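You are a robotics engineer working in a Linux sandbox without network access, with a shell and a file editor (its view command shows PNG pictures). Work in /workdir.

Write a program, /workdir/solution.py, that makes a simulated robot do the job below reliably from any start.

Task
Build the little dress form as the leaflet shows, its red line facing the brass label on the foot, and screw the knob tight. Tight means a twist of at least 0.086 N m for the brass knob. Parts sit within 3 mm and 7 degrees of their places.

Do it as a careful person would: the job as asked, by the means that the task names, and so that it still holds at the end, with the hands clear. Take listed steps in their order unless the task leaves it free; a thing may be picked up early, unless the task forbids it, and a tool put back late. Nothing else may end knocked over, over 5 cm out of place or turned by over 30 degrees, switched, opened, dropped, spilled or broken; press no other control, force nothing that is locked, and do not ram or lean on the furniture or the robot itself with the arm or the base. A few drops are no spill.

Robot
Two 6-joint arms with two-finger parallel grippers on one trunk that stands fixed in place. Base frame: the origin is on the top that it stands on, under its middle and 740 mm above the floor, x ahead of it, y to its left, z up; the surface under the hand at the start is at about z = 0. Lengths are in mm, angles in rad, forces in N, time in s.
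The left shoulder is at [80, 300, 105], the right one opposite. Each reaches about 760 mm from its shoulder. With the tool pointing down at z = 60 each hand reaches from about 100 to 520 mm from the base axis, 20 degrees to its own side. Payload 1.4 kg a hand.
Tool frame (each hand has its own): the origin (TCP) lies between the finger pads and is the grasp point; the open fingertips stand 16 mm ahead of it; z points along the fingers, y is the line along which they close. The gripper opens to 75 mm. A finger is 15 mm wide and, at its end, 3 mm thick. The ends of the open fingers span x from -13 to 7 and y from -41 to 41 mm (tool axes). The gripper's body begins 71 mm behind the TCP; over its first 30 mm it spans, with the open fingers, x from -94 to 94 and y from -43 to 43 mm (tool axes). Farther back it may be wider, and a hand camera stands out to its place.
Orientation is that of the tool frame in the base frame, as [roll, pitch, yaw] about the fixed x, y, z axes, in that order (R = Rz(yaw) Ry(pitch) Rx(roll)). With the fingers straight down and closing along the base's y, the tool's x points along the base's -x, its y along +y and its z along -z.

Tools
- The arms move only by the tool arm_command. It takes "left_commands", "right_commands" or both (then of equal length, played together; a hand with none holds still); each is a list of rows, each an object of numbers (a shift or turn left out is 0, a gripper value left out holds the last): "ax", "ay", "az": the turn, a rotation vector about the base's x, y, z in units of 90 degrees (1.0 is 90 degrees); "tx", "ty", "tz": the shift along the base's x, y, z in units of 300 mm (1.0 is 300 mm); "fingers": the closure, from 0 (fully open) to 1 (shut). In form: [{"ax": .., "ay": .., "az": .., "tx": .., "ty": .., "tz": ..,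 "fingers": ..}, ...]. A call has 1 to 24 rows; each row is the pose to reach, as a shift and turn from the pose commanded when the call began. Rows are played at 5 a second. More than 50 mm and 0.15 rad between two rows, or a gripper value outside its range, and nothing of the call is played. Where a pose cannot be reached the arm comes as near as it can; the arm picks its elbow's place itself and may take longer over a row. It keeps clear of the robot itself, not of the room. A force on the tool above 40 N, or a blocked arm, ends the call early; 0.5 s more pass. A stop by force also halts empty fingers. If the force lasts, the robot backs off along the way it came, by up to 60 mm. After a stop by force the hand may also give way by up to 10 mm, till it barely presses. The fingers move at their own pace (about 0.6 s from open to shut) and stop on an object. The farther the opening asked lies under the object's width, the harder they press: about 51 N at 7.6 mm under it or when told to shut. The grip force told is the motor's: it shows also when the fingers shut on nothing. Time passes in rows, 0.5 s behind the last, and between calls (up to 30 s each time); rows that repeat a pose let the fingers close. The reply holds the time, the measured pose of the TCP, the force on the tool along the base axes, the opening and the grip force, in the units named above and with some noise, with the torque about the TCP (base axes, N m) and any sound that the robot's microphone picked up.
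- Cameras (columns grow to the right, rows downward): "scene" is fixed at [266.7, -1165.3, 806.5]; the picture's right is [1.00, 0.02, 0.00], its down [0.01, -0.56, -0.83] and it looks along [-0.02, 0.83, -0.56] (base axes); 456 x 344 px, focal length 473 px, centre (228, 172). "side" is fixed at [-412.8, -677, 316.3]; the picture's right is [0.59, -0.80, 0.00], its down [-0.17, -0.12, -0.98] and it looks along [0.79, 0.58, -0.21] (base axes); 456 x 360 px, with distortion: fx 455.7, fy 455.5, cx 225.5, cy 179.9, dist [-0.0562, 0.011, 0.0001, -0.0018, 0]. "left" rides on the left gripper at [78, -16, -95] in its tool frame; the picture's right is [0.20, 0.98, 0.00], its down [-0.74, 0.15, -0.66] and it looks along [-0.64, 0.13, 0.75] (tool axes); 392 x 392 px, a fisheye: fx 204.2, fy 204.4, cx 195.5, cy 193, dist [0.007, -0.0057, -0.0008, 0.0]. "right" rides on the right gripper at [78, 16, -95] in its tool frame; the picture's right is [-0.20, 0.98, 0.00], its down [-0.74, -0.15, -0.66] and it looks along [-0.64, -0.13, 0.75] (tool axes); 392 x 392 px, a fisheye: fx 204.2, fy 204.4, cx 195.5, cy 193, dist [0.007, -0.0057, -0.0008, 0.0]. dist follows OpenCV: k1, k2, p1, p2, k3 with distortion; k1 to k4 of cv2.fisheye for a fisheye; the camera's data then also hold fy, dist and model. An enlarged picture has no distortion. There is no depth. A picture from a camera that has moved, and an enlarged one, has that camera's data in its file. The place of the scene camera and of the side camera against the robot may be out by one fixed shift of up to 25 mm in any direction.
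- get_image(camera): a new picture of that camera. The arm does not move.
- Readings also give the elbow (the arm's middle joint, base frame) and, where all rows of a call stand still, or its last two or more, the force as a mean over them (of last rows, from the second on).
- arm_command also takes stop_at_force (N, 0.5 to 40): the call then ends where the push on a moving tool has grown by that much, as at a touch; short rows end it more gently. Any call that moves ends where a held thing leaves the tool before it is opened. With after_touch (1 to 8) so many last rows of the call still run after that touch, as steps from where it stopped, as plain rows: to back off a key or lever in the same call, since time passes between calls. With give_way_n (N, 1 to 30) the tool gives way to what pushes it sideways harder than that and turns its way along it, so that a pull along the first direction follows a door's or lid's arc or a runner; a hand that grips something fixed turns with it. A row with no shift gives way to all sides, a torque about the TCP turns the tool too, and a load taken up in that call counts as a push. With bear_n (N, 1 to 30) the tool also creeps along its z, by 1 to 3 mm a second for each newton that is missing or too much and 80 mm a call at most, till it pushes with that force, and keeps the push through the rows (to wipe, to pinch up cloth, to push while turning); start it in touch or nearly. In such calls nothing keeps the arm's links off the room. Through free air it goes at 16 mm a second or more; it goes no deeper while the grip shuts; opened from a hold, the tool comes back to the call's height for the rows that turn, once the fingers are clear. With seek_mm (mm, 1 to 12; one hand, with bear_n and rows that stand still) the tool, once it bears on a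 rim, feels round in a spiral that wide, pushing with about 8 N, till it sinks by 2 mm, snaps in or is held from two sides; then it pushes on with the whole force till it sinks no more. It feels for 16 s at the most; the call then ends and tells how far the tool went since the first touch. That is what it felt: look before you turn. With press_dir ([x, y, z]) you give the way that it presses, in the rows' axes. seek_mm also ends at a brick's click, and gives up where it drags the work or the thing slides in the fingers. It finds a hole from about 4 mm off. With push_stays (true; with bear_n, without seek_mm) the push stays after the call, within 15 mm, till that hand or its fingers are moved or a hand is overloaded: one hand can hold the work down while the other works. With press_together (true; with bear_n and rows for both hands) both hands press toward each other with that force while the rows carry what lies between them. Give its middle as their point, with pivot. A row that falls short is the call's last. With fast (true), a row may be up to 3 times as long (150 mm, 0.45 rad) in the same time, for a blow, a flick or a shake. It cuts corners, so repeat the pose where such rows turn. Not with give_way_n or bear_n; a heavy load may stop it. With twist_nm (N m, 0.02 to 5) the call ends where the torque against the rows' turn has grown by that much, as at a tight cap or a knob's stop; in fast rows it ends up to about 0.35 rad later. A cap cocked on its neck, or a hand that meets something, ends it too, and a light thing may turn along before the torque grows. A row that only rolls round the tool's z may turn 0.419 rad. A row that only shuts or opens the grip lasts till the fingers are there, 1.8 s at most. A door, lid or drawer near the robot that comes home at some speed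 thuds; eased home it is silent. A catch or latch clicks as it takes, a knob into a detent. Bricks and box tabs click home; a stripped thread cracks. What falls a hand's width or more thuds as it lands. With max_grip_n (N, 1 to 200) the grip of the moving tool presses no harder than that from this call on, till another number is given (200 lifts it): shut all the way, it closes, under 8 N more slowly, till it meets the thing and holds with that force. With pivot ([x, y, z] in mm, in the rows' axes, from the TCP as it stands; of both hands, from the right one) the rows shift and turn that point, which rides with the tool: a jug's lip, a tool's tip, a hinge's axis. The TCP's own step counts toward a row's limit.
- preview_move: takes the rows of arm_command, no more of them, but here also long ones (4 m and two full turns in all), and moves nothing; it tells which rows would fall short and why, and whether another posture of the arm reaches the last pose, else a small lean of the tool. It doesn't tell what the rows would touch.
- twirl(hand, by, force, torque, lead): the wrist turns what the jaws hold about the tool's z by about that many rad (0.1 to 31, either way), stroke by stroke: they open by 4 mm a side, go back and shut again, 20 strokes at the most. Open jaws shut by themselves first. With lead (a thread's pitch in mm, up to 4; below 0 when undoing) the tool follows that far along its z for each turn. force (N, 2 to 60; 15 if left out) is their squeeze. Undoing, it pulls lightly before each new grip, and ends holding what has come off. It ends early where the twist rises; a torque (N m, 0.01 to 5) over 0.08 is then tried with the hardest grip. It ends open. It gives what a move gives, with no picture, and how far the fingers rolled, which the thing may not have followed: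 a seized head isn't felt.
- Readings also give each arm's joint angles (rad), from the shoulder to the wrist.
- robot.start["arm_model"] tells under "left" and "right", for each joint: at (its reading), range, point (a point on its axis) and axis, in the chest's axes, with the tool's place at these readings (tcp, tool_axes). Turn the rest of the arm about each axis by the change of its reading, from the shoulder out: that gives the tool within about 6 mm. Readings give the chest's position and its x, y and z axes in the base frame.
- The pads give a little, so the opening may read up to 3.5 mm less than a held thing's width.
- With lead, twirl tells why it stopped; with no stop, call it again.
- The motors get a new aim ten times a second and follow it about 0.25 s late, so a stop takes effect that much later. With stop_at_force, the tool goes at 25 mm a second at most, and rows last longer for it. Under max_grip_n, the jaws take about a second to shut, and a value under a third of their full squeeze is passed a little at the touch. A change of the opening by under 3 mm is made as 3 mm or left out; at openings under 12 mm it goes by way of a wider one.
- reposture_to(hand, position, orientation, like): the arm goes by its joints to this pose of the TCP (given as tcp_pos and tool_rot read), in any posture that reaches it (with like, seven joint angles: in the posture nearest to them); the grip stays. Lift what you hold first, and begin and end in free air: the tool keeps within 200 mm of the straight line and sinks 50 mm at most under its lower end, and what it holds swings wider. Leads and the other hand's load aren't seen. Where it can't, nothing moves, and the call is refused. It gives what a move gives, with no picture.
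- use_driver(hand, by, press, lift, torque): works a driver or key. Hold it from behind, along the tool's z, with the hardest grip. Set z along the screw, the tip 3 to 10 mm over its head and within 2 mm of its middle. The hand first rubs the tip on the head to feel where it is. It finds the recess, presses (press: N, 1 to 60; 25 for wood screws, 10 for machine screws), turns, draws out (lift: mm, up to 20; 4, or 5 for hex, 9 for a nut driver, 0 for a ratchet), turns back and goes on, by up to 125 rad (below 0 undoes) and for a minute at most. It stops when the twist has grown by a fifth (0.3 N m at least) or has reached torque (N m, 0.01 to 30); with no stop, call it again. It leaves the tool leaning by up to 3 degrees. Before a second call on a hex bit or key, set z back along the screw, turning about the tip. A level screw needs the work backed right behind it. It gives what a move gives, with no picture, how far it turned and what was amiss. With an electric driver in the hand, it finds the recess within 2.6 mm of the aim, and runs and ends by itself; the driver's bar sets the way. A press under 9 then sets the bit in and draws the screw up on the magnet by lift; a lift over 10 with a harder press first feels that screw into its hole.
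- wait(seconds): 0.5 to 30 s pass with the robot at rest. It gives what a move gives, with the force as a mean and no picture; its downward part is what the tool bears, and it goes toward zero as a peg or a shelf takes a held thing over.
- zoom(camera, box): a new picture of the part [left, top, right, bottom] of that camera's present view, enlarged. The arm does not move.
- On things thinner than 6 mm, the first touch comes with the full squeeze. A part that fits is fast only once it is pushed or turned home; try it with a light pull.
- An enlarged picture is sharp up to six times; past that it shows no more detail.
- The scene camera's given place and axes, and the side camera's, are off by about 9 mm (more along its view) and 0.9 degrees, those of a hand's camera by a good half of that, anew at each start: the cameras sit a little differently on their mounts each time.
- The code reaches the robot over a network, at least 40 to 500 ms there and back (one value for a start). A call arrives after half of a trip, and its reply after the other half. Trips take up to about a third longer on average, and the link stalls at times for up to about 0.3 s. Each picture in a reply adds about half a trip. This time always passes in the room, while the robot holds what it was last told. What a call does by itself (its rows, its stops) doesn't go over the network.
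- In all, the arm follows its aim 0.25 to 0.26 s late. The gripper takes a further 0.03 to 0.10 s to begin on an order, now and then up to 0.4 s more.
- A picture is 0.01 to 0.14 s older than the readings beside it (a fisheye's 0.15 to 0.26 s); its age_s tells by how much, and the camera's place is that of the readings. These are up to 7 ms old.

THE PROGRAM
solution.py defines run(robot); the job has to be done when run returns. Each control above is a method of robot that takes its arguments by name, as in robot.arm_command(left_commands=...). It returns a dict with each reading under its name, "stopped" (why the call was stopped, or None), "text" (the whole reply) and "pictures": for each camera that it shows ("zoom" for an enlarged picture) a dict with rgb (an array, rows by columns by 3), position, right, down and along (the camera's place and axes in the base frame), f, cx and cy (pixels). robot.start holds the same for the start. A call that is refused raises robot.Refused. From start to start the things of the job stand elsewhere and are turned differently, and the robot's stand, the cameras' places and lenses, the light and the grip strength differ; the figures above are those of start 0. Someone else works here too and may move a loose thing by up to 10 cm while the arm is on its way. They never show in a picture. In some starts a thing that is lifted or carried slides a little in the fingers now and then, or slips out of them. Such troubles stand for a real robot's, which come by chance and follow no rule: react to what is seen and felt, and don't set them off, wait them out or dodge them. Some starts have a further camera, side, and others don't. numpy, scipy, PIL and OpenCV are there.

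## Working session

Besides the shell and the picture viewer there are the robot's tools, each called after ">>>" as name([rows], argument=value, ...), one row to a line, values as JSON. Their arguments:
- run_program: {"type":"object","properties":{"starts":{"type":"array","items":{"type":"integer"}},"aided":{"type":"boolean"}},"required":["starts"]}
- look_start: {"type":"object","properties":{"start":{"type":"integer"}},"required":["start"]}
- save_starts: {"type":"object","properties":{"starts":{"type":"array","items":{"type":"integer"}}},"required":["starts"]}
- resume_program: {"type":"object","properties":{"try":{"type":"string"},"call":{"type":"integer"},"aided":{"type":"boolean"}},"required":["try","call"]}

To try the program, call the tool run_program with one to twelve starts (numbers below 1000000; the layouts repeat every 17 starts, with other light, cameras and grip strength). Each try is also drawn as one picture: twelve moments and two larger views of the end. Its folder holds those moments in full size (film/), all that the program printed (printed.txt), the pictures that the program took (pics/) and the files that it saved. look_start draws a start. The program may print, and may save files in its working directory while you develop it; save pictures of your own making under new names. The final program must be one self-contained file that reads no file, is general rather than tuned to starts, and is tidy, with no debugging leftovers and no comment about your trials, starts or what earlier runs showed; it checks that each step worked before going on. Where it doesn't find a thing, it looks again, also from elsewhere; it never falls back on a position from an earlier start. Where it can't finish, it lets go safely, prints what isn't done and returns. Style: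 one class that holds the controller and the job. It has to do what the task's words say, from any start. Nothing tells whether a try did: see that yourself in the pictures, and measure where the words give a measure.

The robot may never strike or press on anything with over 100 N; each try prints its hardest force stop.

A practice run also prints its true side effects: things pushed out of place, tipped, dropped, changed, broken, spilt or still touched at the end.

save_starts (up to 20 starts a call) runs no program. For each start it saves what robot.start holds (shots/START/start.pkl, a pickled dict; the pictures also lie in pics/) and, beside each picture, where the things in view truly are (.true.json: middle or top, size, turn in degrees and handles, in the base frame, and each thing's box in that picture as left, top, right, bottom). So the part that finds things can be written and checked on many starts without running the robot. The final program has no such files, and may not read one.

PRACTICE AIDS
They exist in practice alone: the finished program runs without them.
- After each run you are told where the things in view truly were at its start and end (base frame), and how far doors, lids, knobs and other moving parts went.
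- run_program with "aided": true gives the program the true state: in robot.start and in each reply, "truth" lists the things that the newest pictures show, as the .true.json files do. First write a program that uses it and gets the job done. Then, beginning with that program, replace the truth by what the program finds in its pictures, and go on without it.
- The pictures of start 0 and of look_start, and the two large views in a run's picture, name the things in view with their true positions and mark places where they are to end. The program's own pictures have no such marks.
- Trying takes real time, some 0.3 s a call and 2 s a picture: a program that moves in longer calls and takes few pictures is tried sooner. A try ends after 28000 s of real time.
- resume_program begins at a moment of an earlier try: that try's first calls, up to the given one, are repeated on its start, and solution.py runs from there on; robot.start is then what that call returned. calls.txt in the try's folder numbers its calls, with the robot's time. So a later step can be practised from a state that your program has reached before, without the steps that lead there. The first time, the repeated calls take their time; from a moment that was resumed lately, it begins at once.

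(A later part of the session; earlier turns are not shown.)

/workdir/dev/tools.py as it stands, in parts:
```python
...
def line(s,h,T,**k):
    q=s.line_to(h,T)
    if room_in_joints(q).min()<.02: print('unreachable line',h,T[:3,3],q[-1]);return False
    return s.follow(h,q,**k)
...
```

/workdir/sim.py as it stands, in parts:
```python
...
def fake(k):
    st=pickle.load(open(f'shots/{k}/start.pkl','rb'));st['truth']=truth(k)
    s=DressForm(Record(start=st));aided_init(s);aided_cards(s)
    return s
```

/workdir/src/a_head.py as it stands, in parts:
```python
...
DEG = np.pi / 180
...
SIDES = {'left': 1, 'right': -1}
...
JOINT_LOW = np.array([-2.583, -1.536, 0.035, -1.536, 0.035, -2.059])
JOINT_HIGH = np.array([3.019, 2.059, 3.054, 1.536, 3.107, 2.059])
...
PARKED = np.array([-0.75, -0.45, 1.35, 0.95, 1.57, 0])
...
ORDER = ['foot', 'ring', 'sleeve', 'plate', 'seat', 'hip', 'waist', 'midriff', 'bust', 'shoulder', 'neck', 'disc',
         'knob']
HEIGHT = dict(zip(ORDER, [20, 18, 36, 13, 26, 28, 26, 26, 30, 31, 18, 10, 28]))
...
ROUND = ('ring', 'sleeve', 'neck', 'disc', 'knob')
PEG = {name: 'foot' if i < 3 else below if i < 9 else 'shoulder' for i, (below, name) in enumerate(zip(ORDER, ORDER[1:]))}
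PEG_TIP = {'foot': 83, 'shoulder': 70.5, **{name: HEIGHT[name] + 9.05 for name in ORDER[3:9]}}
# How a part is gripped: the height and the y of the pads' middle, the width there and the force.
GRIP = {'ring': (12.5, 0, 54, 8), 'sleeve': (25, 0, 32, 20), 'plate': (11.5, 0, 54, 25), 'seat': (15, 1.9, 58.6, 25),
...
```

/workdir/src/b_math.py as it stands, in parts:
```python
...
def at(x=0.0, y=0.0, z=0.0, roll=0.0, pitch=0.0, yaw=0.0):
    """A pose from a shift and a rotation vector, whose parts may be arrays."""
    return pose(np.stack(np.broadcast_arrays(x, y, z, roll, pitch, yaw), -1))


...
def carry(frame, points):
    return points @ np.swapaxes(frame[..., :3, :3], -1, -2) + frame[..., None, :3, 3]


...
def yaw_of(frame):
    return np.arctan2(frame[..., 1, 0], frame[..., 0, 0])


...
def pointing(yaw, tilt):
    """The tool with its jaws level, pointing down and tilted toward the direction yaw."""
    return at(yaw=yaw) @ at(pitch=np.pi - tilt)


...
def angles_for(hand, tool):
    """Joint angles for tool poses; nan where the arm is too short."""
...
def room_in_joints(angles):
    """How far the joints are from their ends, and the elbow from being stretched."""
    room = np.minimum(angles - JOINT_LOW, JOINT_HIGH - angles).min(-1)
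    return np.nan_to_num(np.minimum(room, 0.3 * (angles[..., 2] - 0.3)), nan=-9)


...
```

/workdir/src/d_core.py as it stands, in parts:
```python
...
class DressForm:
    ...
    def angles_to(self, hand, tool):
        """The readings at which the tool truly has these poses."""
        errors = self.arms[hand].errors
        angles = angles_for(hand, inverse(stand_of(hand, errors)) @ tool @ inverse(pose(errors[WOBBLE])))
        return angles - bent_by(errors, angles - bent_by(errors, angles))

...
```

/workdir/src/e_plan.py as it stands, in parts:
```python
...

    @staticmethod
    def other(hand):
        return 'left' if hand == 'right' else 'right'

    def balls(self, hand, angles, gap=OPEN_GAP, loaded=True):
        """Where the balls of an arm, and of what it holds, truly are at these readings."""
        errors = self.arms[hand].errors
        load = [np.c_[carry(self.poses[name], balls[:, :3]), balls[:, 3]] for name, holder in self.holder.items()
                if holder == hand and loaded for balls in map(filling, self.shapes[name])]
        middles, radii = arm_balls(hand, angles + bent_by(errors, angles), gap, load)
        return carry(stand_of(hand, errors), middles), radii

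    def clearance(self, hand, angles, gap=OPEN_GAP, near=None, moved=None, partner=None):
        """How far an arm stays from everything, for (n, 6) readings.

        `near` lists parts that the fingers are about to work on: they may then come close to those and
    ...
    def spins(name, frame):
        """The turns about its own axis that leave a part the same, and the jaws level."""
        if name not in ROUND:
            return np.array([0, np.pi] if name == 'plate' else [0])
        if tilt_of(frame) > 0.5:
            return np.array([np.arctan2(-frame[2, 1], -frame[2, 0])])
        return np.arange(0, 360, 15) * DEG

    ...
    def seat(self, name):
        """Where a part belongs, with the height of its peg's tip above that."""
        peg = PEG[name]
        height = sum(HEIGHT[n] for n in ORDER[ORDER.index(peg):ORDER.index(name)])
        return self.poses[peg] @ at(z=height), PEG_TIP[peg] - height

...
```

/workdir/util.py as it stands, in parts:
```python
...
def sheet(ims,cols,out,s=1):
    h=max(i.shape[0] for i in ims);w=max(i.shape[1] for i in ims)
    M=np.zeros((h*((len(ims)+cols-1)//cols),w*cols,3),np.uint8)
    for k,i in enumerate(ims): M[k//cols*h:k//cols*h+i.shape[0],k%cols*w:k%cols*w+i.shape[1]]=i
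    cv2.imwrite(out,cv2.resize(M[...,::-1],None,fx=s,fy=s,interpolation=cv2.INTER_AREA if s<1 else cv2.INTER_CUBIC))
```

```bash
cd /workdir; cat sim.py t3.py util.py; cat dev/x3.py; ls shots/0 shots/0/pics; cat shots/0/pics/*scene*.true.json | head -c 3000
```

```text
import pickle,json,glob,sys,time
exec(''.join(open(f).read() for f in sorted(glob.glob('src/[a-z]_*.py'))));exec(open('dev/tools.py').read())
def truth(k):
    T={}
    for f in glob.glob(f'shots/{k}/pics/*.true.json'):
        for t in json.load(open(f))['things']: T[t['name']]=t
    return list(T.values())
def fake(k):
    st=pickle.load(open(f'shots/{k}/start.pkl','rb'));st['truth']=truth(k)
    s=DressForm(Record(start=st));aided_init(s);aided_cards(s)
    return s
from sim import *
for k in range(17):
    s=fake(k);t=time.time();out=[]
    for h in SIDES: s.arms[h].angles=s.arms[h].goal=PARKED
    for n in ORDER[1:]:
        o=n[:4]+':'
        for _ in range(3):
            p=s.plan(n)
            if p is None: o+='NONE';break
            o+='%s%d/%.1f '%(p.hand[0],round(s.grasps(n)[1][p.grasp]/DEG),p.score)
            if p.spot is None: break
            s.poses[n]=p.spot@at(yaw=p.turn)
        s.poses[n]=s.seat(n)[0];s.built.append(n);out.append(o)
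    print(k,'%.0fs'%(time.time()-t),' '.join(out),flush=True)
import pickle,numpy as np,cv2,sys,glob
def sheet(ims,cols,out,s=1):
    h=max(i.shape[0] for i in ims);w=max(i.shape[1] for i in ims)
    M=np.zeros((h*((len(ims)+cols-1)//cols),w*cols,3),np.uint8)
    for k,i in enumerate(ims): M[k//cols*h:k//cols*h+i.shape[0],k%cols*w:k%cols*w+i.shape[1]]=i
    cv2.imwrite(out,cv2.resize(M[...,::-1],None,fx=s,fy=s,interpolation=cv2.INTER_AREA if s<1 else cv2.INTER_CUBIC))
def run(robot):
    s=DressForm(robot);aided_init(s)
    h='left';s.regain(h)
    def prev(qs):
        start, frames = tool_at(h, s.arms[h].aim), tool_at(h, np.array(qs))
        steps = np.c_[(frames - start)[:, :3, 3] / 300, step_of(frames @ inverse(start))[:, 3:] / (90 * DEG)]
        return robot.preview_move(left_commands=[dict(zip(('tx', 'ty', 'tz', 'ax', 'ay', 'az'), step.tolist())) for step in steps])
    q0=s.arms[h].aim
    r=prev([q0+.1]);print(r)
    out=[]
    rng=np.random.default_rng(0)
    while len(out)<400:
        b=rng.uniform(-2,2);rad=rng.uniform(90,300)
        T=at(60+rad*np.cos(b),300+rad*np.sin(b),rng.choice([20,60,150,250,310]))@pointing(b+rng.uniform(-1.8,1.8),rng.uniform(-.3,1.5))
        q=angles_for(h,T)
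        if room_in_joints(q)<.05 or abs(q[0])>2: continue
        m=q0.copy();m[0]=q[0];m[1]-=.3
        m[3]-=.3
        try: r=prev(list(np.linspace(q0,m,5)[1:])+list(np.linspace(m,q,11)[1:]))
        except robot.Refused as e: print(e);continue
        out.append((q,r['text']))
    pickle.dump(out,open('prev.pkl','wb'))
    print([o[1] for o in out if 'short' in o[1]][:3])
shots/0:
pics
start.pkl

shots/0/pics:
000_left.json
000_left.png
000_left.true.json
000_right.json
000_right.png
000_right.true.json
000_scene.json
000_scene.png
000_scene.true.json
000_side.json
000_side.png
000_side.true.json
{"time_s": 0.0, "things": [{"name": "iron foot", "centre": [349.0, -125.0, 42.0], "size": [120.0, 120.0, 83.0], "yaw": 43.0, "tilt": 0, "foot_top_z": [0.0, 83.0], "box": [245, 180, 287, 217]}, {"name": "felt ring", "centre": [518.0, -171.0, 9.0], "size": [52.0, 49.0, 18.0], "yaw": -58.0, "tilt": 0, "foot_top_z": [0.0, 18.0], "box": [318, 208, 338, 222]}, {"name": "turned sleeve", "centre": [225.0, -64.0, 18.0], "size": [32.0, 30.0, 36.0], "yaw": 122.0, "tilt": 0, "foot_top_z": [0.0, 36.0], "box": [218, 179, 229, 195]}, {"name": "oval plate", "centre": [243.0, 67.0, 11.0], "size": [80.0, 54.0, 22.0], "yaw": -122.0, "tilt": 0, "foot_top_z": [0.0, 22.0], "box": [220, 158, 241, 174]}, {"name": "seat section", "centre": [385.0, 365.0, 18.0], "size": [85.0, 58.0, 35.0], "yaw": 20.0, "tilt": 0, "foot_top_z": [0.0, 35.0]}, {"name": "hip section", "centre": [407.0, -287.0, 19.0], "size": [85.0, 58.0, 37.0], "yaw": 139.0, "tilt": 0, "foot_top_z": [0.0, 37.0], "box": [275, 227, 307, 254]}, {"name": "waist section", "centre": [551.0, -76.0, 18.0], "size": [74.0, 52.0, 35.0], "yaw": 98.0, "tilt": 0, "foot_top_z": [0.0, 35.0], "box": [325, 183, 344, 203]}, {"name": "midriff section", "centre":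 [185.0, -246.0, 18.0], "size": [66.0, 50.0, 35.0], "yaw": 168.0, "tilt": 0, "foot_top_z": [0.0, 35.0], "box": [193, 218, 218, 238]}, {"name": "bust section", "centre": [465.0, 114.0, 20.0], "size": [77.0, 58.0, 39.0], "yaw": -89.0, "tilt": 0, "foot_top_z": [0.0, 39.0], "box": [290, 147, 300, 164]}, {"name": "shoulder section", "centre": [197.0, -402.0, 36.0], "size": [83.0, 55.0, 71.0], "yaw": -118.0, "tilt": 0, "foot_top_z": [0.0, 71.0], "box": [192, 254, 220, 288]}, {"name": "neck section", "centre": [334.0, 228.0, 9.0], "size": [29.0, 29.0, 18.0], "yaw": 90.0, "tilt": 0, "foot_top_z": [0.0, 18.0], "box": [253, 136, 262, 145]}, {"name": "neck disc", "centre": [510.0, 232.0, 5.0], "size": [31.0, 31.0, 10.0], "yaw": 18.0, "tilt": 0, "foot_top_z": [0.0, 10.0]}, {"name": "brass knob", "centre": [377.0, -394.0, 11.0], "size": [22.0, 22.0, 28.0], "yaw": -67.0, "tilt": 90, "foot_top_z": [0.0, 22.0], "box": [278, 266, 289, 279]}, {"name": "leaflet", "centre": [655.0, 259.0, 133.0], "size": [420.0, 193.0, 265.0], "yaw": -91.0, "tilt": 0, "foot_top_z": [0.0, 265.0], "box": [321, 45, 394, 173]}, {"name": "figure card", "centre": [667.0, -283.0, 120.0], "size": [240.0, 178.0, 239.0], "yaw": -93.0, "tilt": 0, "foot_top_z": [0.0, 239.0], "box": [352, 141, 450, 281]}]}
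```

View /workdir/start0/pics/000_scene.png

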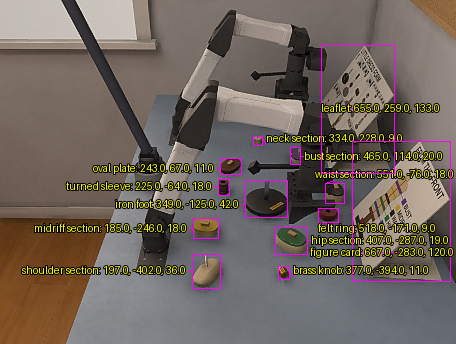

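```bash
cd /workdir; time python t3.py
```

```text
0 5s ring:r30/1.0  slee:r30/1.0  plat:r30/1.0  seat:l0/0.6 r30/1.0  hip:r0/0.6 r30/0.9  wais:NONE midr:r0/0.6 r30/0.9  bust:l10/0.6 r30/1.0  shou:r35/0.9  neck:r45/1.0  disc:l30/0.6 r45/0.9  knob:r55/0.5 
1 4s ring:l30/1.0  slee:r30/1.0  plat:r25/1.0  seat:l5/0.6 r30/1.0  hip:r15/0.6 r30/0.9  wais:l0/0.6 r30/1.0  midr:NONE bust:l0/0.6 r30/0.9  shou:l5/0.6 r35/0.9  neck:l45/0.9  disc:l45/0.9  knob:NONE
2 3s ring:l30/1.0  slee:l30/1.0  plat:l30/1.0  seat:l30/1.0  hip:r10/0.6 l30/1.0  wais:l20/0.8  midr:r0/0.6 l30/1.0  bust:l0/0.6 l35/0.9  shou:r0/0.6 l40/0.9  neck:l45/0.9  disc:l45/0.8  knob:l105/0.7 
3 5s ring:r35/1.0  slee:l30/1.0  plat:l30/0.9  seat:l0/0.6 r40/0.9  hip:r45/0.9  wais:r45/0.7  midr:r0/0.1 r50/0.1  bust:NONE shou:NONE neck:l45/0.2  disc:l45/0.3  knob:l55/0.8 
4 3s ring:r35/1.0  slee:NONE plat:r35/0.9  seat:l30/0.9  hip:r0/0.6 l40/0.9  wais:l30/0.9  midr:r0/0.6 l40/0.9  bust:l45/0.9  shou:l45/0.3  neck:l45/0.7  disc:l0/0.5 l45/0.7  knob:r70/0.9 
5 4s ring:r20/0.8  slee:l30/0.9  plat:l30/0.9  seat:l30/0.9  hip:NONE wais:l35/0.8  midr:r0/0.6 l45/1.0  bust:l45/0.9  shou:r10/0.3 l45/0.4  neck:NONE disc:NONE knob:r95/0.8 
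6 4s ring:r30/1.0  slee:r40/1.0  plat:r30/1.0  seat:l30/0.9  hip:r30/0.9  wais:l40/0.6 r35/0.9  midr:r35/0.9  bust:l5/0.6 r40/0.9  shou:r45/0.9  neck:l45/0.2  disc:l0/0.2 l45/0.2  knob:NONE
7 3s ring:l30/1.0  slee:r40/1.0  plat:r30/0.9  seat:l20/0.7  hip:r30/0.9  wais:l35/0.9  midr:NONE bust:l45/0.6  shou:l45/0.3 r45/0.4  neck:l45/0.5  disc:l45/0.5  knob:NONE
8 4s ring:r30/1.0  slee:l0/0.3 r30/1.0  plat:r30/0.9  seat:l30/0.9  hip:l40/0.9  wais:l10/0.6 l30/0.9  midr:l35/1.0  bust:l35/0.5 l40/0.9  shou:l0/0.5 l45/0.9  neck:NONE disc:NONE knob:l80/0.9 
9 2s ring:r0/0.2  slee:l30/1.0  plat:r30/0.9  seat:l35/0.7  hip:r10/0.7  wais:l0/0.6 r30/1.0  midr:r30/0.9  bust:r35/0.9  shou:r0/0.6 r40/0.9  neck:r45/0.9  disc:r45/0.9  knob:l55/0.7 
10 7s ring:r30/1.0  slee:r30/1.0  plat:r30/0.9  seat:l0/0.6 r30/0.9  hip:r30/0.9  wais:l0/0.6 r40/0.9  midr:l5/0.4 r45/0.7  bust:l0/0.1 r50/0.1  shou:NONE neck:r45/0.3  disc:l0/0.2 r45/0.3  knob:l110/0.5 l60/0.9 
11 2s ring:r30/1.0  slee:l20/0.9  plat:r20/0.7  seat:l0/0.6 r30/0.9  hip:r30/0.9  wais:l0/0.6 r30/0.9  midr:r35/0.9  bust:l40/0.9  shou:r0/0.6 l45/0.9  neck:r45/0.9  disc:l45/0.7  knob:NONE
12 3s ring:l30/1.0  slee:l30/1.0  plat:r10/0.2  seat:l30/0.9  hip:NONE wais:l0/0.6 r30/1.0  midr:r30/0.9  bust:l0/0.6 r30/1.0  shou:r0/0.6 r40/0.9  neck:r45/0.9  disc:l45/0.9  knob:NONE
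13 5s ring:l30/1.0  slee:l30/1.0  plat:l30/0.9  seat:l0/0.5  hip:l15/0.3  wais:NONE midr:NONE bust:NONE shou:NONE neck:l45/0.8  disc:l0/0.6 l45/0.9  knob:NONE
14 3s ring:r35/1.0  slee:l30/1.0  plat:r30/0.6  seat:l30/0.9  hip:r40/0.9  wais:r45/0.9  midr:r10/0.3 r45/0.5  bust:l0/0.1 r50/0.1  shou:NONE neck:l45/0.9  disc:l45/0.9  knob:NONE
15 3s ring:r30/1.0  slee:l30/1.0  plat:r35/0.9  seat:l30/0.9  hip:l10/0.6  wais:r10/0.6 l30/0.9  midr:r25/0.6 l30/0.9  bust:l0/0.6 l40/0.9  shou:r0/0.4 l45/0.9  neck:l45/0.9  disc:l45/0.8  knob:r85/0.8 
16 3s ring:l35/1.0  slee:l30/1.0  plat:r0/0.6 l30/1.0  seat:l5/0.7  hip:r20/0.6 l30/0.9  wais:r25/0.6 l30/1.0  midr:l30/0.9  bust:l25/0.6 l30/0.9  shou:r10/0.6 l35/1.0  neck:l45/0.9  disc:l45/0.9  knob:r90/0.8 
real	1m6.041s
user	1m0.458s
sys	0m5.741s
```

```bash
cd /workdir; cat > maps.py <<'E'
from sim import *
import matplotlib
E
python -c "import matplotlib" ; cat > maps.py <<'E'
from sim import *
ims=[]
for k in range(17):
    s=fake(k);im=np.full((420,560,3),255,np.uint8)
    P=lambda p:(int(280-p[1]*.5),int(390-p[0]*.5))
    for n,T in s.poses.items():
        pts=carry(T,s.shapes[n][0].points)[:,:2];h=ConvexHull(pts)
        cv2.polylines(im,[np.array([P(p) for p in pts[h.vertices]])],True,(0,0,0),1,cv2.LINE_AA)
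        cv2.putText(im,n[:4],P(T[:3,3]),0,.35,(200,0,0),1,cv2.LINE_AA)
        if n not in ROUND: cv2.line(im,P(T[:3,3]),P(carry(T,np.array([[0,-30.,0]]))[0]),(255,0,0),1)
    for f,lo,hi in s.cards: cv2.line(im,P((f,lo)),P((f,hi)),(0,0,255),2)
    for g in (1,-1): cv2.circle(im,P((60,300*g)),25,(0,120,0),1)
    cv2.putText(im,str(k),(10,30),0,1,(0,0,0),2);cv2.rectangle(im,(0,0),(559,419),(0,0,0))
    ims.append(im)
from util import sheet
sheet(ims[:9],3,'v/maps0.png');sheet(ims[9:],3,'v/maps1.png')
E
python maps.py
```

```text
Traceback (most recent call last):
  File "<string>", line 1, in <module>
    import matplotlib
ModuleNotFoundError: No module named 'matplotlib'
```

View /workdir/v/maps0.png

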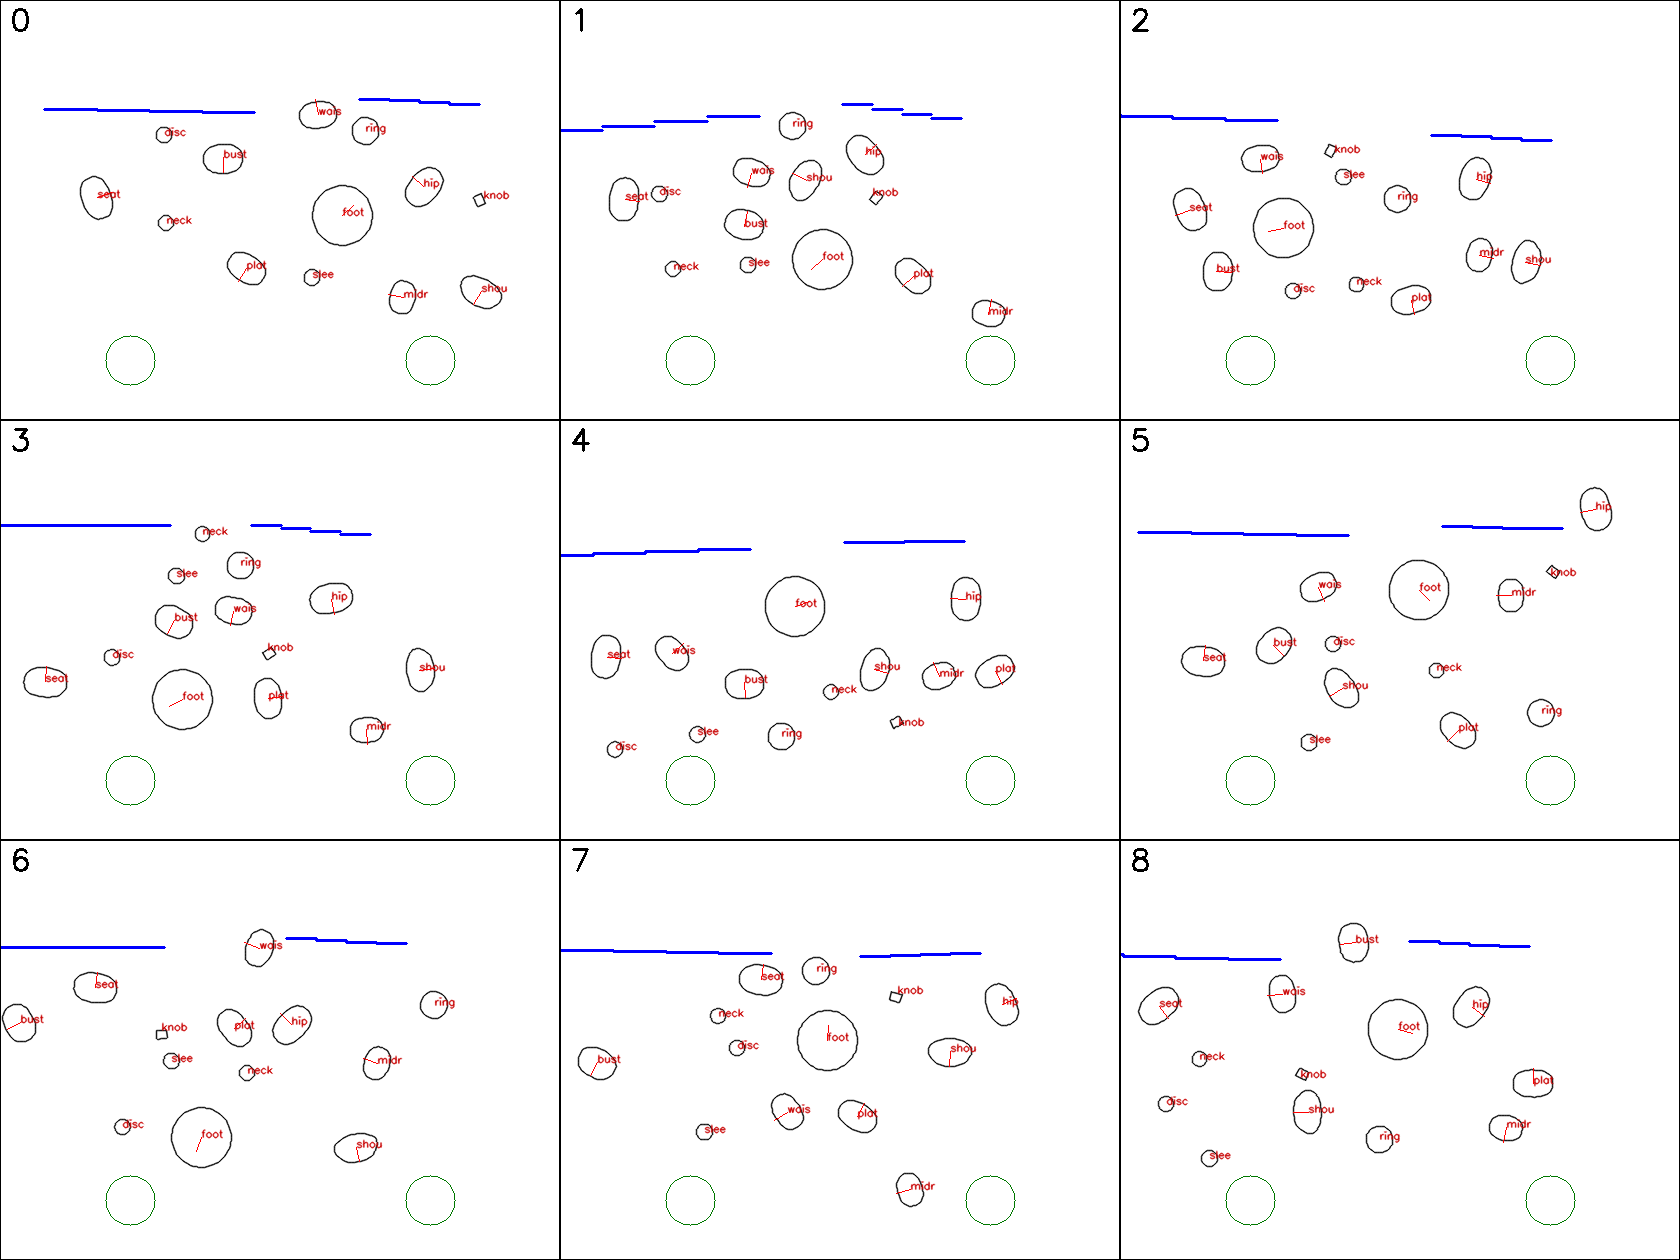

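View /workdir/v/maps1.png

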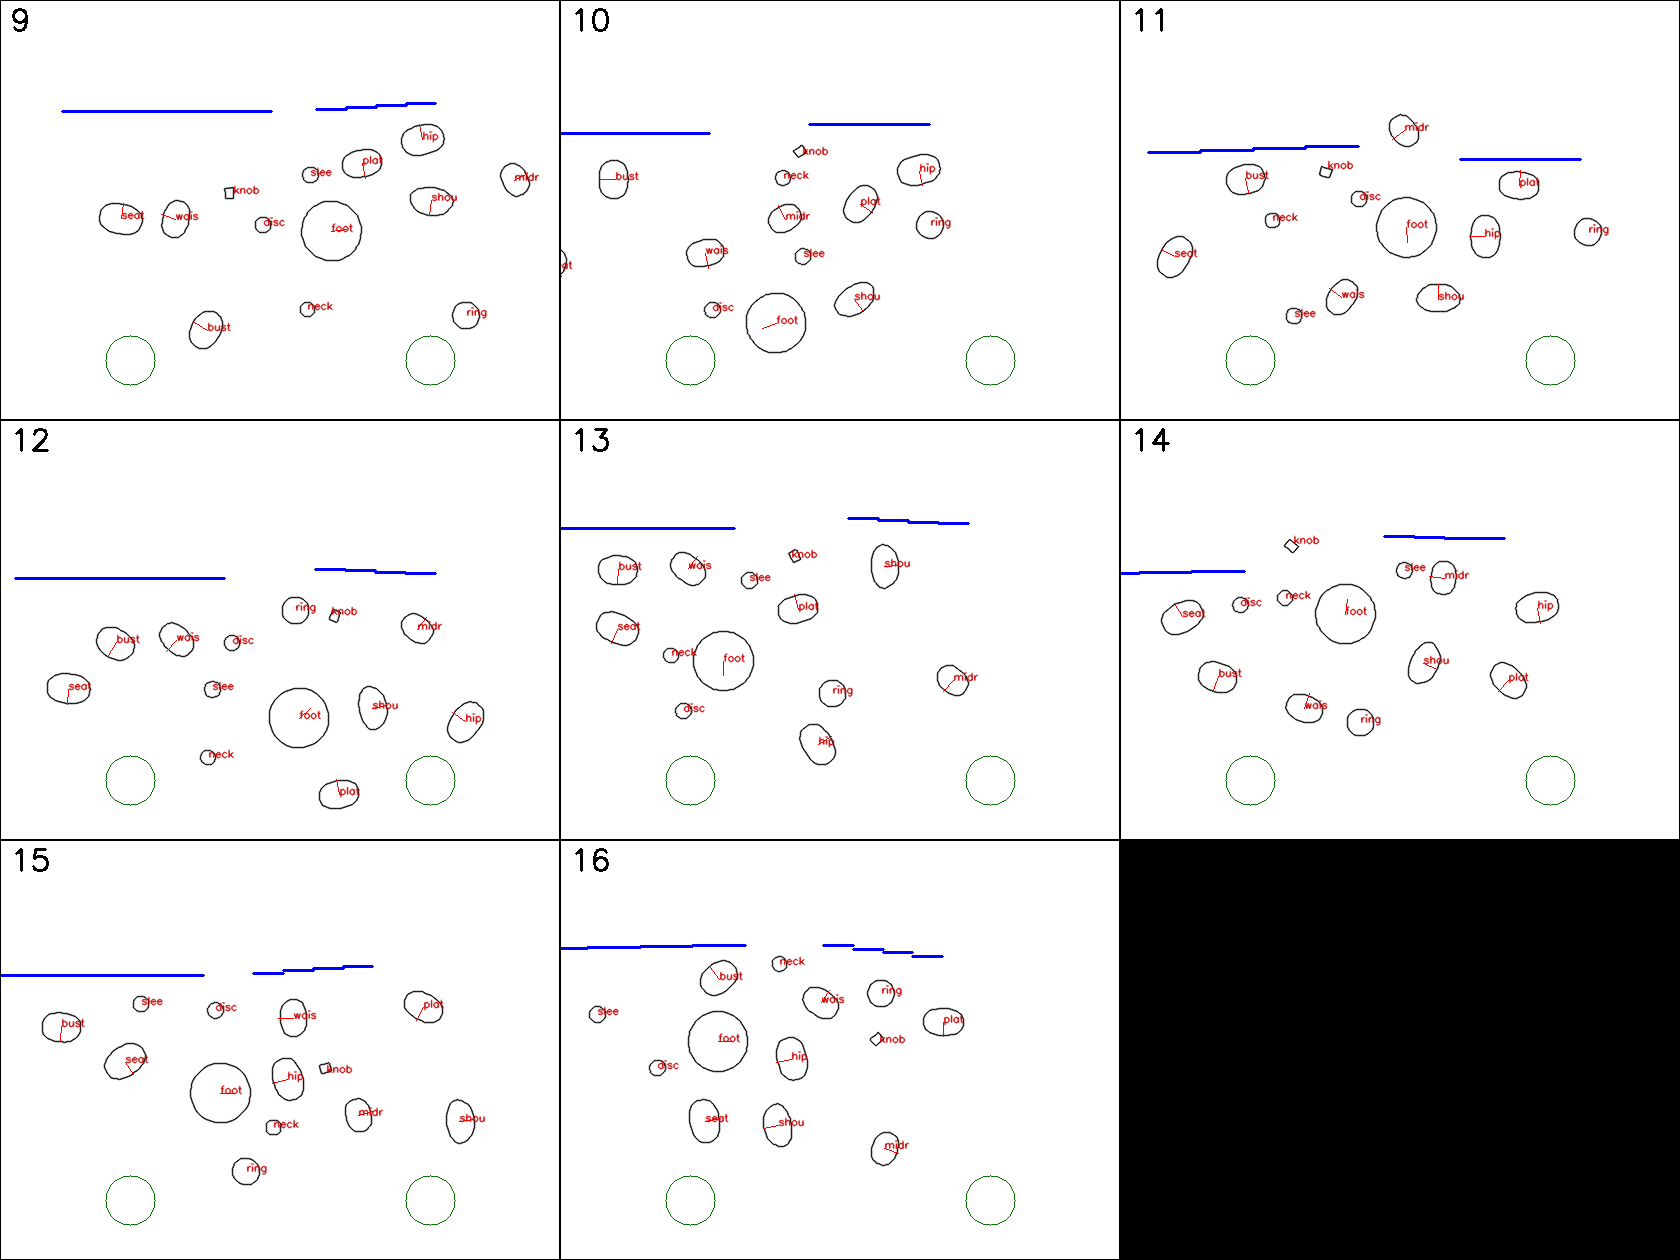

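```bash
cd /workdir; python - <<'E'
import re
s=open('src/a_head.py').read()
i=s.index('# How a part is gripped')
s=s[:i]+'''# How a part is gripped by its sides: the height and the y of the pads' middle, and the width there.
GRIP = {'ring': (12.5, 0, 54), 'sleeve': (25, 0, 32), 'plate': (11.5, 0, 54), 'seat': (15, 1.9, 58.6),
        'hip': (13, 1.9, 58), 'waist': (12.5, 0.9, 51.5), 'midriff': (16, -1, 50), 'bust': (16, -2.7, 58.2),
        'shoulder': (12, -1.5, 54), 'neck': (12, 0, 29), 'disc': (11, 0, 31), 'knob': (10.5, 0, 21.6)}
HOVER = 40  # how far above a part the hand stops to look at it
'''
open('src/a_head.py','w').write(s)
s=open('src/e_plan.py').read()
i=s.index('    @staticmethod\n    def grasps');j=s.index('    @staticmethod\n    def spins')
s=s[:i]+'''    @staticmethod
    def grasps(name):
        """The ways to grip a part: the tool's poses in its frame, the widths and how good they are."""
        z, y, width = GRIP[name]
        holds = [(z, y, width, yaw, 1) for yaw in ([0] if name in ROUND else [0, 180])]
        if name == 'shoulder':
            holds += [(55, 0, 5.5, yaw, 0.6) for yaw in range(0, 360, 30)]
        elif name not in ROUND:
            holds += [(HEIGHT[name] + 11.5, 0, 21.9 if yaw % 180 else 11.9, yaw, 0.7) for yaw in (0, 90, 180, 270)]
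        tilts = np.arange(-45, 111 if name in ROUND else 71, 5) * DEG
        z, y, width, yaw, worth, tilt = np.array([(*hold, tilt) for hold in holds for tilt in tilts]).T
        return Record(tools=at(y=y, z=z) @ pointing(yaw * DEG, tilt) @ at(z=-9), widths=width, tilts=tilt,
                      worth=worth * (1 - 0.15 * np.abs(tilt - 30 * DEG)))

'''+s[j:]
open('src/e_plan.py','w').write(s)
E
cat > t4.py <<'E'
from sim import *
def diag(s,name,frame,lifts,near):
    g=s.grasps(name);sp=s.spins(name,frame)
    for h in SIDES:
        tools=frame@at(yaw=sp)[:,None]@g.tools
        q=s.angles_to(h,at(z=np.array(lifts))@tools[...,None,:,:])
        room=room_in_joints(q).min(-1);out=[]
        for i,k in zip(*np.nonzero(room>0.02)):
            c=s.clearance(h,q[i,k],gap=min(75,g.widths[k]+20),near=near,moved=name,partner=PARKED).min()
            out.append((min((room[i,k]-.02)/.12,c/10),room[i,k],c,g.widths[k],g.tilts[k]/DEG,yaw_of(tools[i,k]@at(pitch=g.tilts[k]-np.pi))/DEG))
        out.sort(reverse=True)
        print('  ',h,' | '.join('room %.2f clr %.0f w%.0f t%.0f yaw%.0f'%o[1:] for o in out[:3]))
for k,n,kind in [(0,'waist','t'),(1,'midriff','t'),(4,'sleeve','t'),(5,'hip','t'),(7,'midriff','t'),(12,'hip','t'),(12,'plate','t'),(9,'ring','t'),(3,'shoulder','g'),(10,'shoulder','g'),(13,'shoulder','g'),(14,'shoulder','g'),(13,'bust','g'),(5,'disc','g'),(8,'disc','g'),(3,'disc','g'),(6,'disc','g'),(10,'disc','g'),(1,'knob','g'),(6,'knob','g'),(1,'knob','t'),(6,'knob','t'),(14,'knob','t')]:
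    s=fake(k)
    for h in SIDES: s.arms[h].angles=s.arms[h].goal=PARKED
    for m in ORDER[1:ORDER.index(n)]: s.poses[m]=s.seat(m)[0];s.built.append(m)
    print(k,n,kind,s.poses[n][:2,3])
    if kind=='t': diag(s,n,s.poses[n],[0,20,40],[])
    else: diag(s,n,s.seat(n)[0],[0,s.seat(n)[1]+10],s.built[-2:]+[PEG[n]])
E
python t4.py
```

```text
0 waist t [551. -76.]
   left room 0.13 clr 13 w12 t55 yaw-82 | room 0.19 clr 0 w12 t60 yaw-82 | room 0.10 clr 0 w52 t50 yaw-82
   right room 0.25 clr 18 w22 t35 yaw8 | room 0.31 clr 14 w22 t40 yaw8 | room 0.19 clr 22 w22 t30 yaw8
1 midriff t [ 152. -297.]
   left room 0.34 clr -5 w12 t60 yaw-102 | room 0.30 clr -7 w12 t55 yaw-102 | room 0.25 clr -9 w12 t50 yaw-102
   right room 0.07 clr 5 w22 t-30 yaw-12 | room 0.10 clr 3 w22 t-25 yaw-12 | room 0.07 clr 2 w12 t-45 yaw78
4 sleeve t [151. 285.]
   left room 0.16 clr 12 w32 t-25 yaw30 | room 0.19 clr 11 w32 t-20 yaw30 | room 0.14 clr 11 w32 t-30 yaw30
   right room 0.27 clr -1 w32 t55 yaw120 | room 0.22 clr -5 w32 t50 yaw120 | room 0.17 clr -10 w32 t45 yaw120
5 hip t [ 601. -390.]
   left 
   right room 0.36 clr 23 w12 t50 yaw12 | room 0.32 clr 19 w12 t45 yaw12 | room 0.28 clr 16 w12 t40 yaw12
7 midriff t [  81. -141.]
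   left room 0.28 clr 19 w12 t-45 yaw15 | room 0.28 clr 19 w12 t-40 yaw15 | room 0.28 clr 19 w12 t-35 yaw15
   right room 0.32 clr 20 w12 t5 yaw15 | room 0.31 clr 20 w12 t0 yaw15 | room 0.33 clr 20 w12 t10 yaw15
12 hip t [ 177. -370.]
   left room 0.05 clr -22 w22 t70 yaw-125 | room 0.06 clr -78 w58 t70 yaw-35
   right room 0.23 clr 23 w22 t0 yaw55 | room 0.23 clr 24 w22 t-5 yaw55 | room 0.23 clr 23 w22 t5 yaw55
12 plate t [  31. -118.]
   left room 0.33 clr 28 w22 t-15 yaw11 | room 0.33 clr 28 w22 t-15 yaw11 | room 0.33 clr 28 w22 t-10 yaw11
   right room 0.37 clr 29 w22 t0 yaw11 | room 0.37 clr 29 w22 t0 yaw11 | room 0.37 clr 28 w22 t5 yaw11
9 ring t [ 149. -372.]
   left room 0.08 clr -26 w54 t55 yaw-106 | room 0.16 clr -26 w54 t60 yaw-106 | room 0.15 clr -32 w54 t55 yaw-91
   right room 0.19 clr 14 w54 t-35 yaw14 | room 0.22 clr 14 w54 t-35 yaw29 | room 0.24 clr 12 w54 t-30 yaw29
3 shoulder g [ 280. -279.]
   left room 0.49 clr 51 w6 t65 yaw-30 | room 0.48 clr 51 w6 t70 yaw-30 | room 0.45 clr 51 w6 t60 yaw-30
   right room 0.33 clr 51 w6 t70 yaw60 | room 0.32 clr 51 w6 t70 yaw90 | room 0.28 clr 51 w6 t65 yaw60
10 shoulder g [182. -29.]
   left room 0.49 clr 51 w6 t65 yaw-67 | room 0.45 clr 51 w6 t70 yaw-67 | room 0.44 clr 51 w6 t60 yaw-67
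   right room 0.44 clr 51 w6 t70 yaw83 | room 0.40 clr 47 w6 t70 yaw53 | room 0.40 clr 51 w6 t65 yaw83
13 shoulder g [487. -88.]
   left room 0.52 clr 51 w6 t70 yaw-30 | room 0.51 clr 51 w6 t70 yaw0 | room 0.49 clr 51 w6 t65 yaw-30
   right room 0.27 clr 21 w54 t70 yaw90 | room 0.24 clr 51 w6 t70 yaw60 | room 0.21 clr 20 w54 t65 yaw90
14 shoulder g [294. -47.]
   left room 0.47 clr 51 w6 t70 yaw-39 | room 0.46 clr 51 w6 t70 yaw-9 | room 0.44 clr 51 w6 t65 yaw-39
   right room 0.33 clr 51 w6 t70 yaw51 | room 0.29 clr 51 w6 t65 yaw51 | room 0.28 clr 52 w6 t70 yaw81
13 bust g [482. 444.]
   left room 0.58 clr 40 w22 t70 yaw0 | room 0.55 clr 40 w22 t65 yaw-0 | room 0.52 clr 39 w22 t60 yaw-0
   right room 0.31 clr 26 w58 t70 yaw90 | room 0.27 clr 40 w12 t70 yaw90 | room 0.26 clr 26 w58 t65 yaw90
5 disc g [332. 134.]
   left room 0.50 clr 25 w31 t100 yaw-16 | room 0.52 clr 25 w31 t100 yaw-31 | room 0.46 clr 25 w31 t100 yaw-1
   right room 0.56 clr 25 w31 t100 yaw14 | room 0.53 clr 25 w31 t100 yaw-1 | room 0.57 clr 25 w31 t100 yaw29
8 disc g [252. 468.]
   left room 0.56 clr 25 w31 t100 yaw-15 | room 0.58 clr 25 w31 t100 yaw-30 | room 0.49 clr 25 w31 t100 yaw-0
   right room 0.55 clr 25 w31 t100 yaw15 | room 0.58 clr 25 w31 t100 yaw30 | room 0.48 clr 25 w31 t100 yaw-0
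3 disc g [305. 336.]
   left room 0.34 clr 24 w31 t85 yaw-45 | room 0.37 clr 24 w31 t80 yaw-15 | room 0.32 clr 24 w31 t80 yaw-30
   right room 0.48 clr 25 w31 t100 yaw45 | room 0.51 clr 25 w31 t100 yaw60 | room 0.44 clr 25 w31 t100 yaw30
6 disc g [206. 315.]
   left room 0.44 clr 24 w31 t80 yaw-34 | room 0.36 clr 24 w31 t80 yaw-64 | room 0.31 clr 24 w31 t80 yaw-49
   right room 0.52 clr 25 w31 t100 yaw41 | room 0.55 clr 25 w31 t100 yaw56 | room 0.56 clr 25 w31 t100 yaw71
10 disc g [160. 255.]
   left room 0.40 clr 24 w31 t80 yaw-52 | room 0.49 clr 24 w31 t75 yaw-52 | room 0.40 clr 24 w31 t75 yaw-82
   right room 0.57 clr 25 w31 t100 yaw53 | room 0.59 clr 25 w31 t100 yaw68 | room 0.60 clr 25 w31 t100 yaw83
1 knob g [389.43 -65.82]
   left room 0.50 clr 20 w22 t95 yaw-20 | room 0.58 clr 20 w22 t95 yaw-35 | room 0.59 clr 20 w22 t95 yaw-80
   right room 0.57 clr 20 w22 t95 yaw25 | room 0.59 clr 20 w22 t95 yaw40 | room 0.61 clr 20 w22 t95 yaw55
6 knob g [398.95 237.22]
   left room 0.31 clr 20 w22 t85 yaw-34 | room 0.26 clr 20 w22 t85 yaw-49 | room 0.45 clr 20 w22 t80 yaw-34
   right room 0.50 clr 20 w22 t95 yaw41 | room 0.53 clr 20 w22 t95 yaw56 | room 0.54 clr 20 w22 t95 yaw71
1 knob t [389.43 -65.82]
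   left room 0.06 clr -6 w22 t110 yaw-82
   right 
6 knob t [398.95 237.22]
   left 
   right 
14 knob t [533.88 212.19]
   left 
   right 
```

```bash
cd /workdir; cat > t5.py <<'E'
from sim import *
np.set_printoptions(precision=2,suppress=True,linewidth=200)
R=np.array([150,190,220,260,300,350,400,430,460,490,520])
print('R',R)
for z in (283+22+6,266+40+6,243+9+6+17):
  print('z',z)
  for t in (40,45,50,55,60,70):
    T=at(60+R,300,z)@pointing(0,t*DEG)@at(z=-9)
    q=angles_for('left',T);print(t,room_in_joints(q),np.minimum(q-JOINT_LOW,JOINT_HIGH-q).argmin(1))
E
python t5.py; ls runs | tail -8; ls v | tail -50
```

```text
R [150 190 220 260 300 350 400 430 460 490 520]
z 311
40 [-0.04  0.05  0.1   0.16  0.2   0.21  0.15  0.07 -9.   -9.   -9.  ] [3 3 3 3 3 3 3 3 1 1 1]
45 [ 0.04  0.14  0.2   0.27  0.32  0.28  0.22  0.17  0.09 -9.   -9.  ] [3 3 3 3 3 3 3 3 3 1 1]
50 [ 0.12  0.23  0.3   0.38  0.36  0.33  0.28  0.24  0.19  0.11 -9.  ] [3 3 3 3 3 3 3 3 3 3 1]
55 [0.21 0.32 0.4  0.41 0.4  0.37 0.32 0.29 0.25 0.2  0.13] [3 3 3 3 3 3 3 3 3 3 3]
60 [0.29 0.41 0.45 0.44 0.43 0.41 0.37 0.34 0.3  0.26 0.21] [3 3 3 3 3 3 3 3 3 3 3]
70 [0.46 0.5  0.5  0.5  0.5  0.48 0.45 0.42 0.39 0.36 0.32] [1 1 1 1 1 3 3 3 3 3 3]
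z 312
40 [-0.04  0.04  0.1   0.15  0.19  0.2   0.15  0.05 -9.   -9.   -9.  ] [3 3 3 3 3 3 3 3 1 1 1]
45 [ 0.04  0.13  0.2   0.26  0.32  0.28  0.22  0.17  0.09 -9.   -9.  ] [3 3 3 3 3 3 3 3 3 1 1]
50 [ 0.12  0.23  0.29  0.37  0.36  0.32  0.27  0.23  0.18  0.11 -9.  ] [3 3 3 3 3 3 3 3 3 3 1]
55 [0.21 0.32 0.39 0.41 0.39 0.37 0.32 0.29 0.25 0.2  0.12] [3 3 3 3 3 3 3 3 3 3 3]
60 [0.29 0.41 0.45 0.44 0.43 0.4  0.37 0.34 0.3  0.26 0.21] [3 3 3 3 3 3 3 3 3 3 3]
70 [0.46 0.5  0.5  0.5  0.49 0.48 0.44 0.42 0.39 0.36 0.32] [3 1 1 1 1 3 3 3 3 3 3]
z 275
40 [ 0.08  0.17  0.23  0.3   0.35  0.31  0.25  0.2   0.13 -9.   -9.  ] [3 3 3 3 3 3 3 3 3 1 1]
45 [ 0.15  0.26  0.32  0.4   0.39  0.35  0.3   0.26  0.21  0.14 -9.  ] [3 3 3 3 3 3 3 3 3 3 1]
50 [0.23 0.34 0.42 0.44 0.42 0.39 0.35 0.31 0.27 0.22 0.15] [3 3 3 3 3 3 3 3 3 3 3]
55 [0.3  0.42 0.48 0.47 0.46 0.43 0.39 0.36 0.32 0.28 0.23] [3 3 3 3 3 3 3 3 3 3 3]
60 [0.37 0.5  0.5  0.5  0.49 0.46 0.43 0.4  0.37 0.33 0.28] [3 3 3 3 3 3 3 3 3 3 3]
70 [0.35 0.45 0.55 0.56 0.55 0.53 0.5  0.47 0.45 0.41 0.38] [1 1 1 1 1 2 2 2 2 3 3]
007_start9
008_start13
008_start14
008_start8
009_start0
010_start0
011_start0
012_start0
a.png
b.png
maps0.png
maps1.png
```

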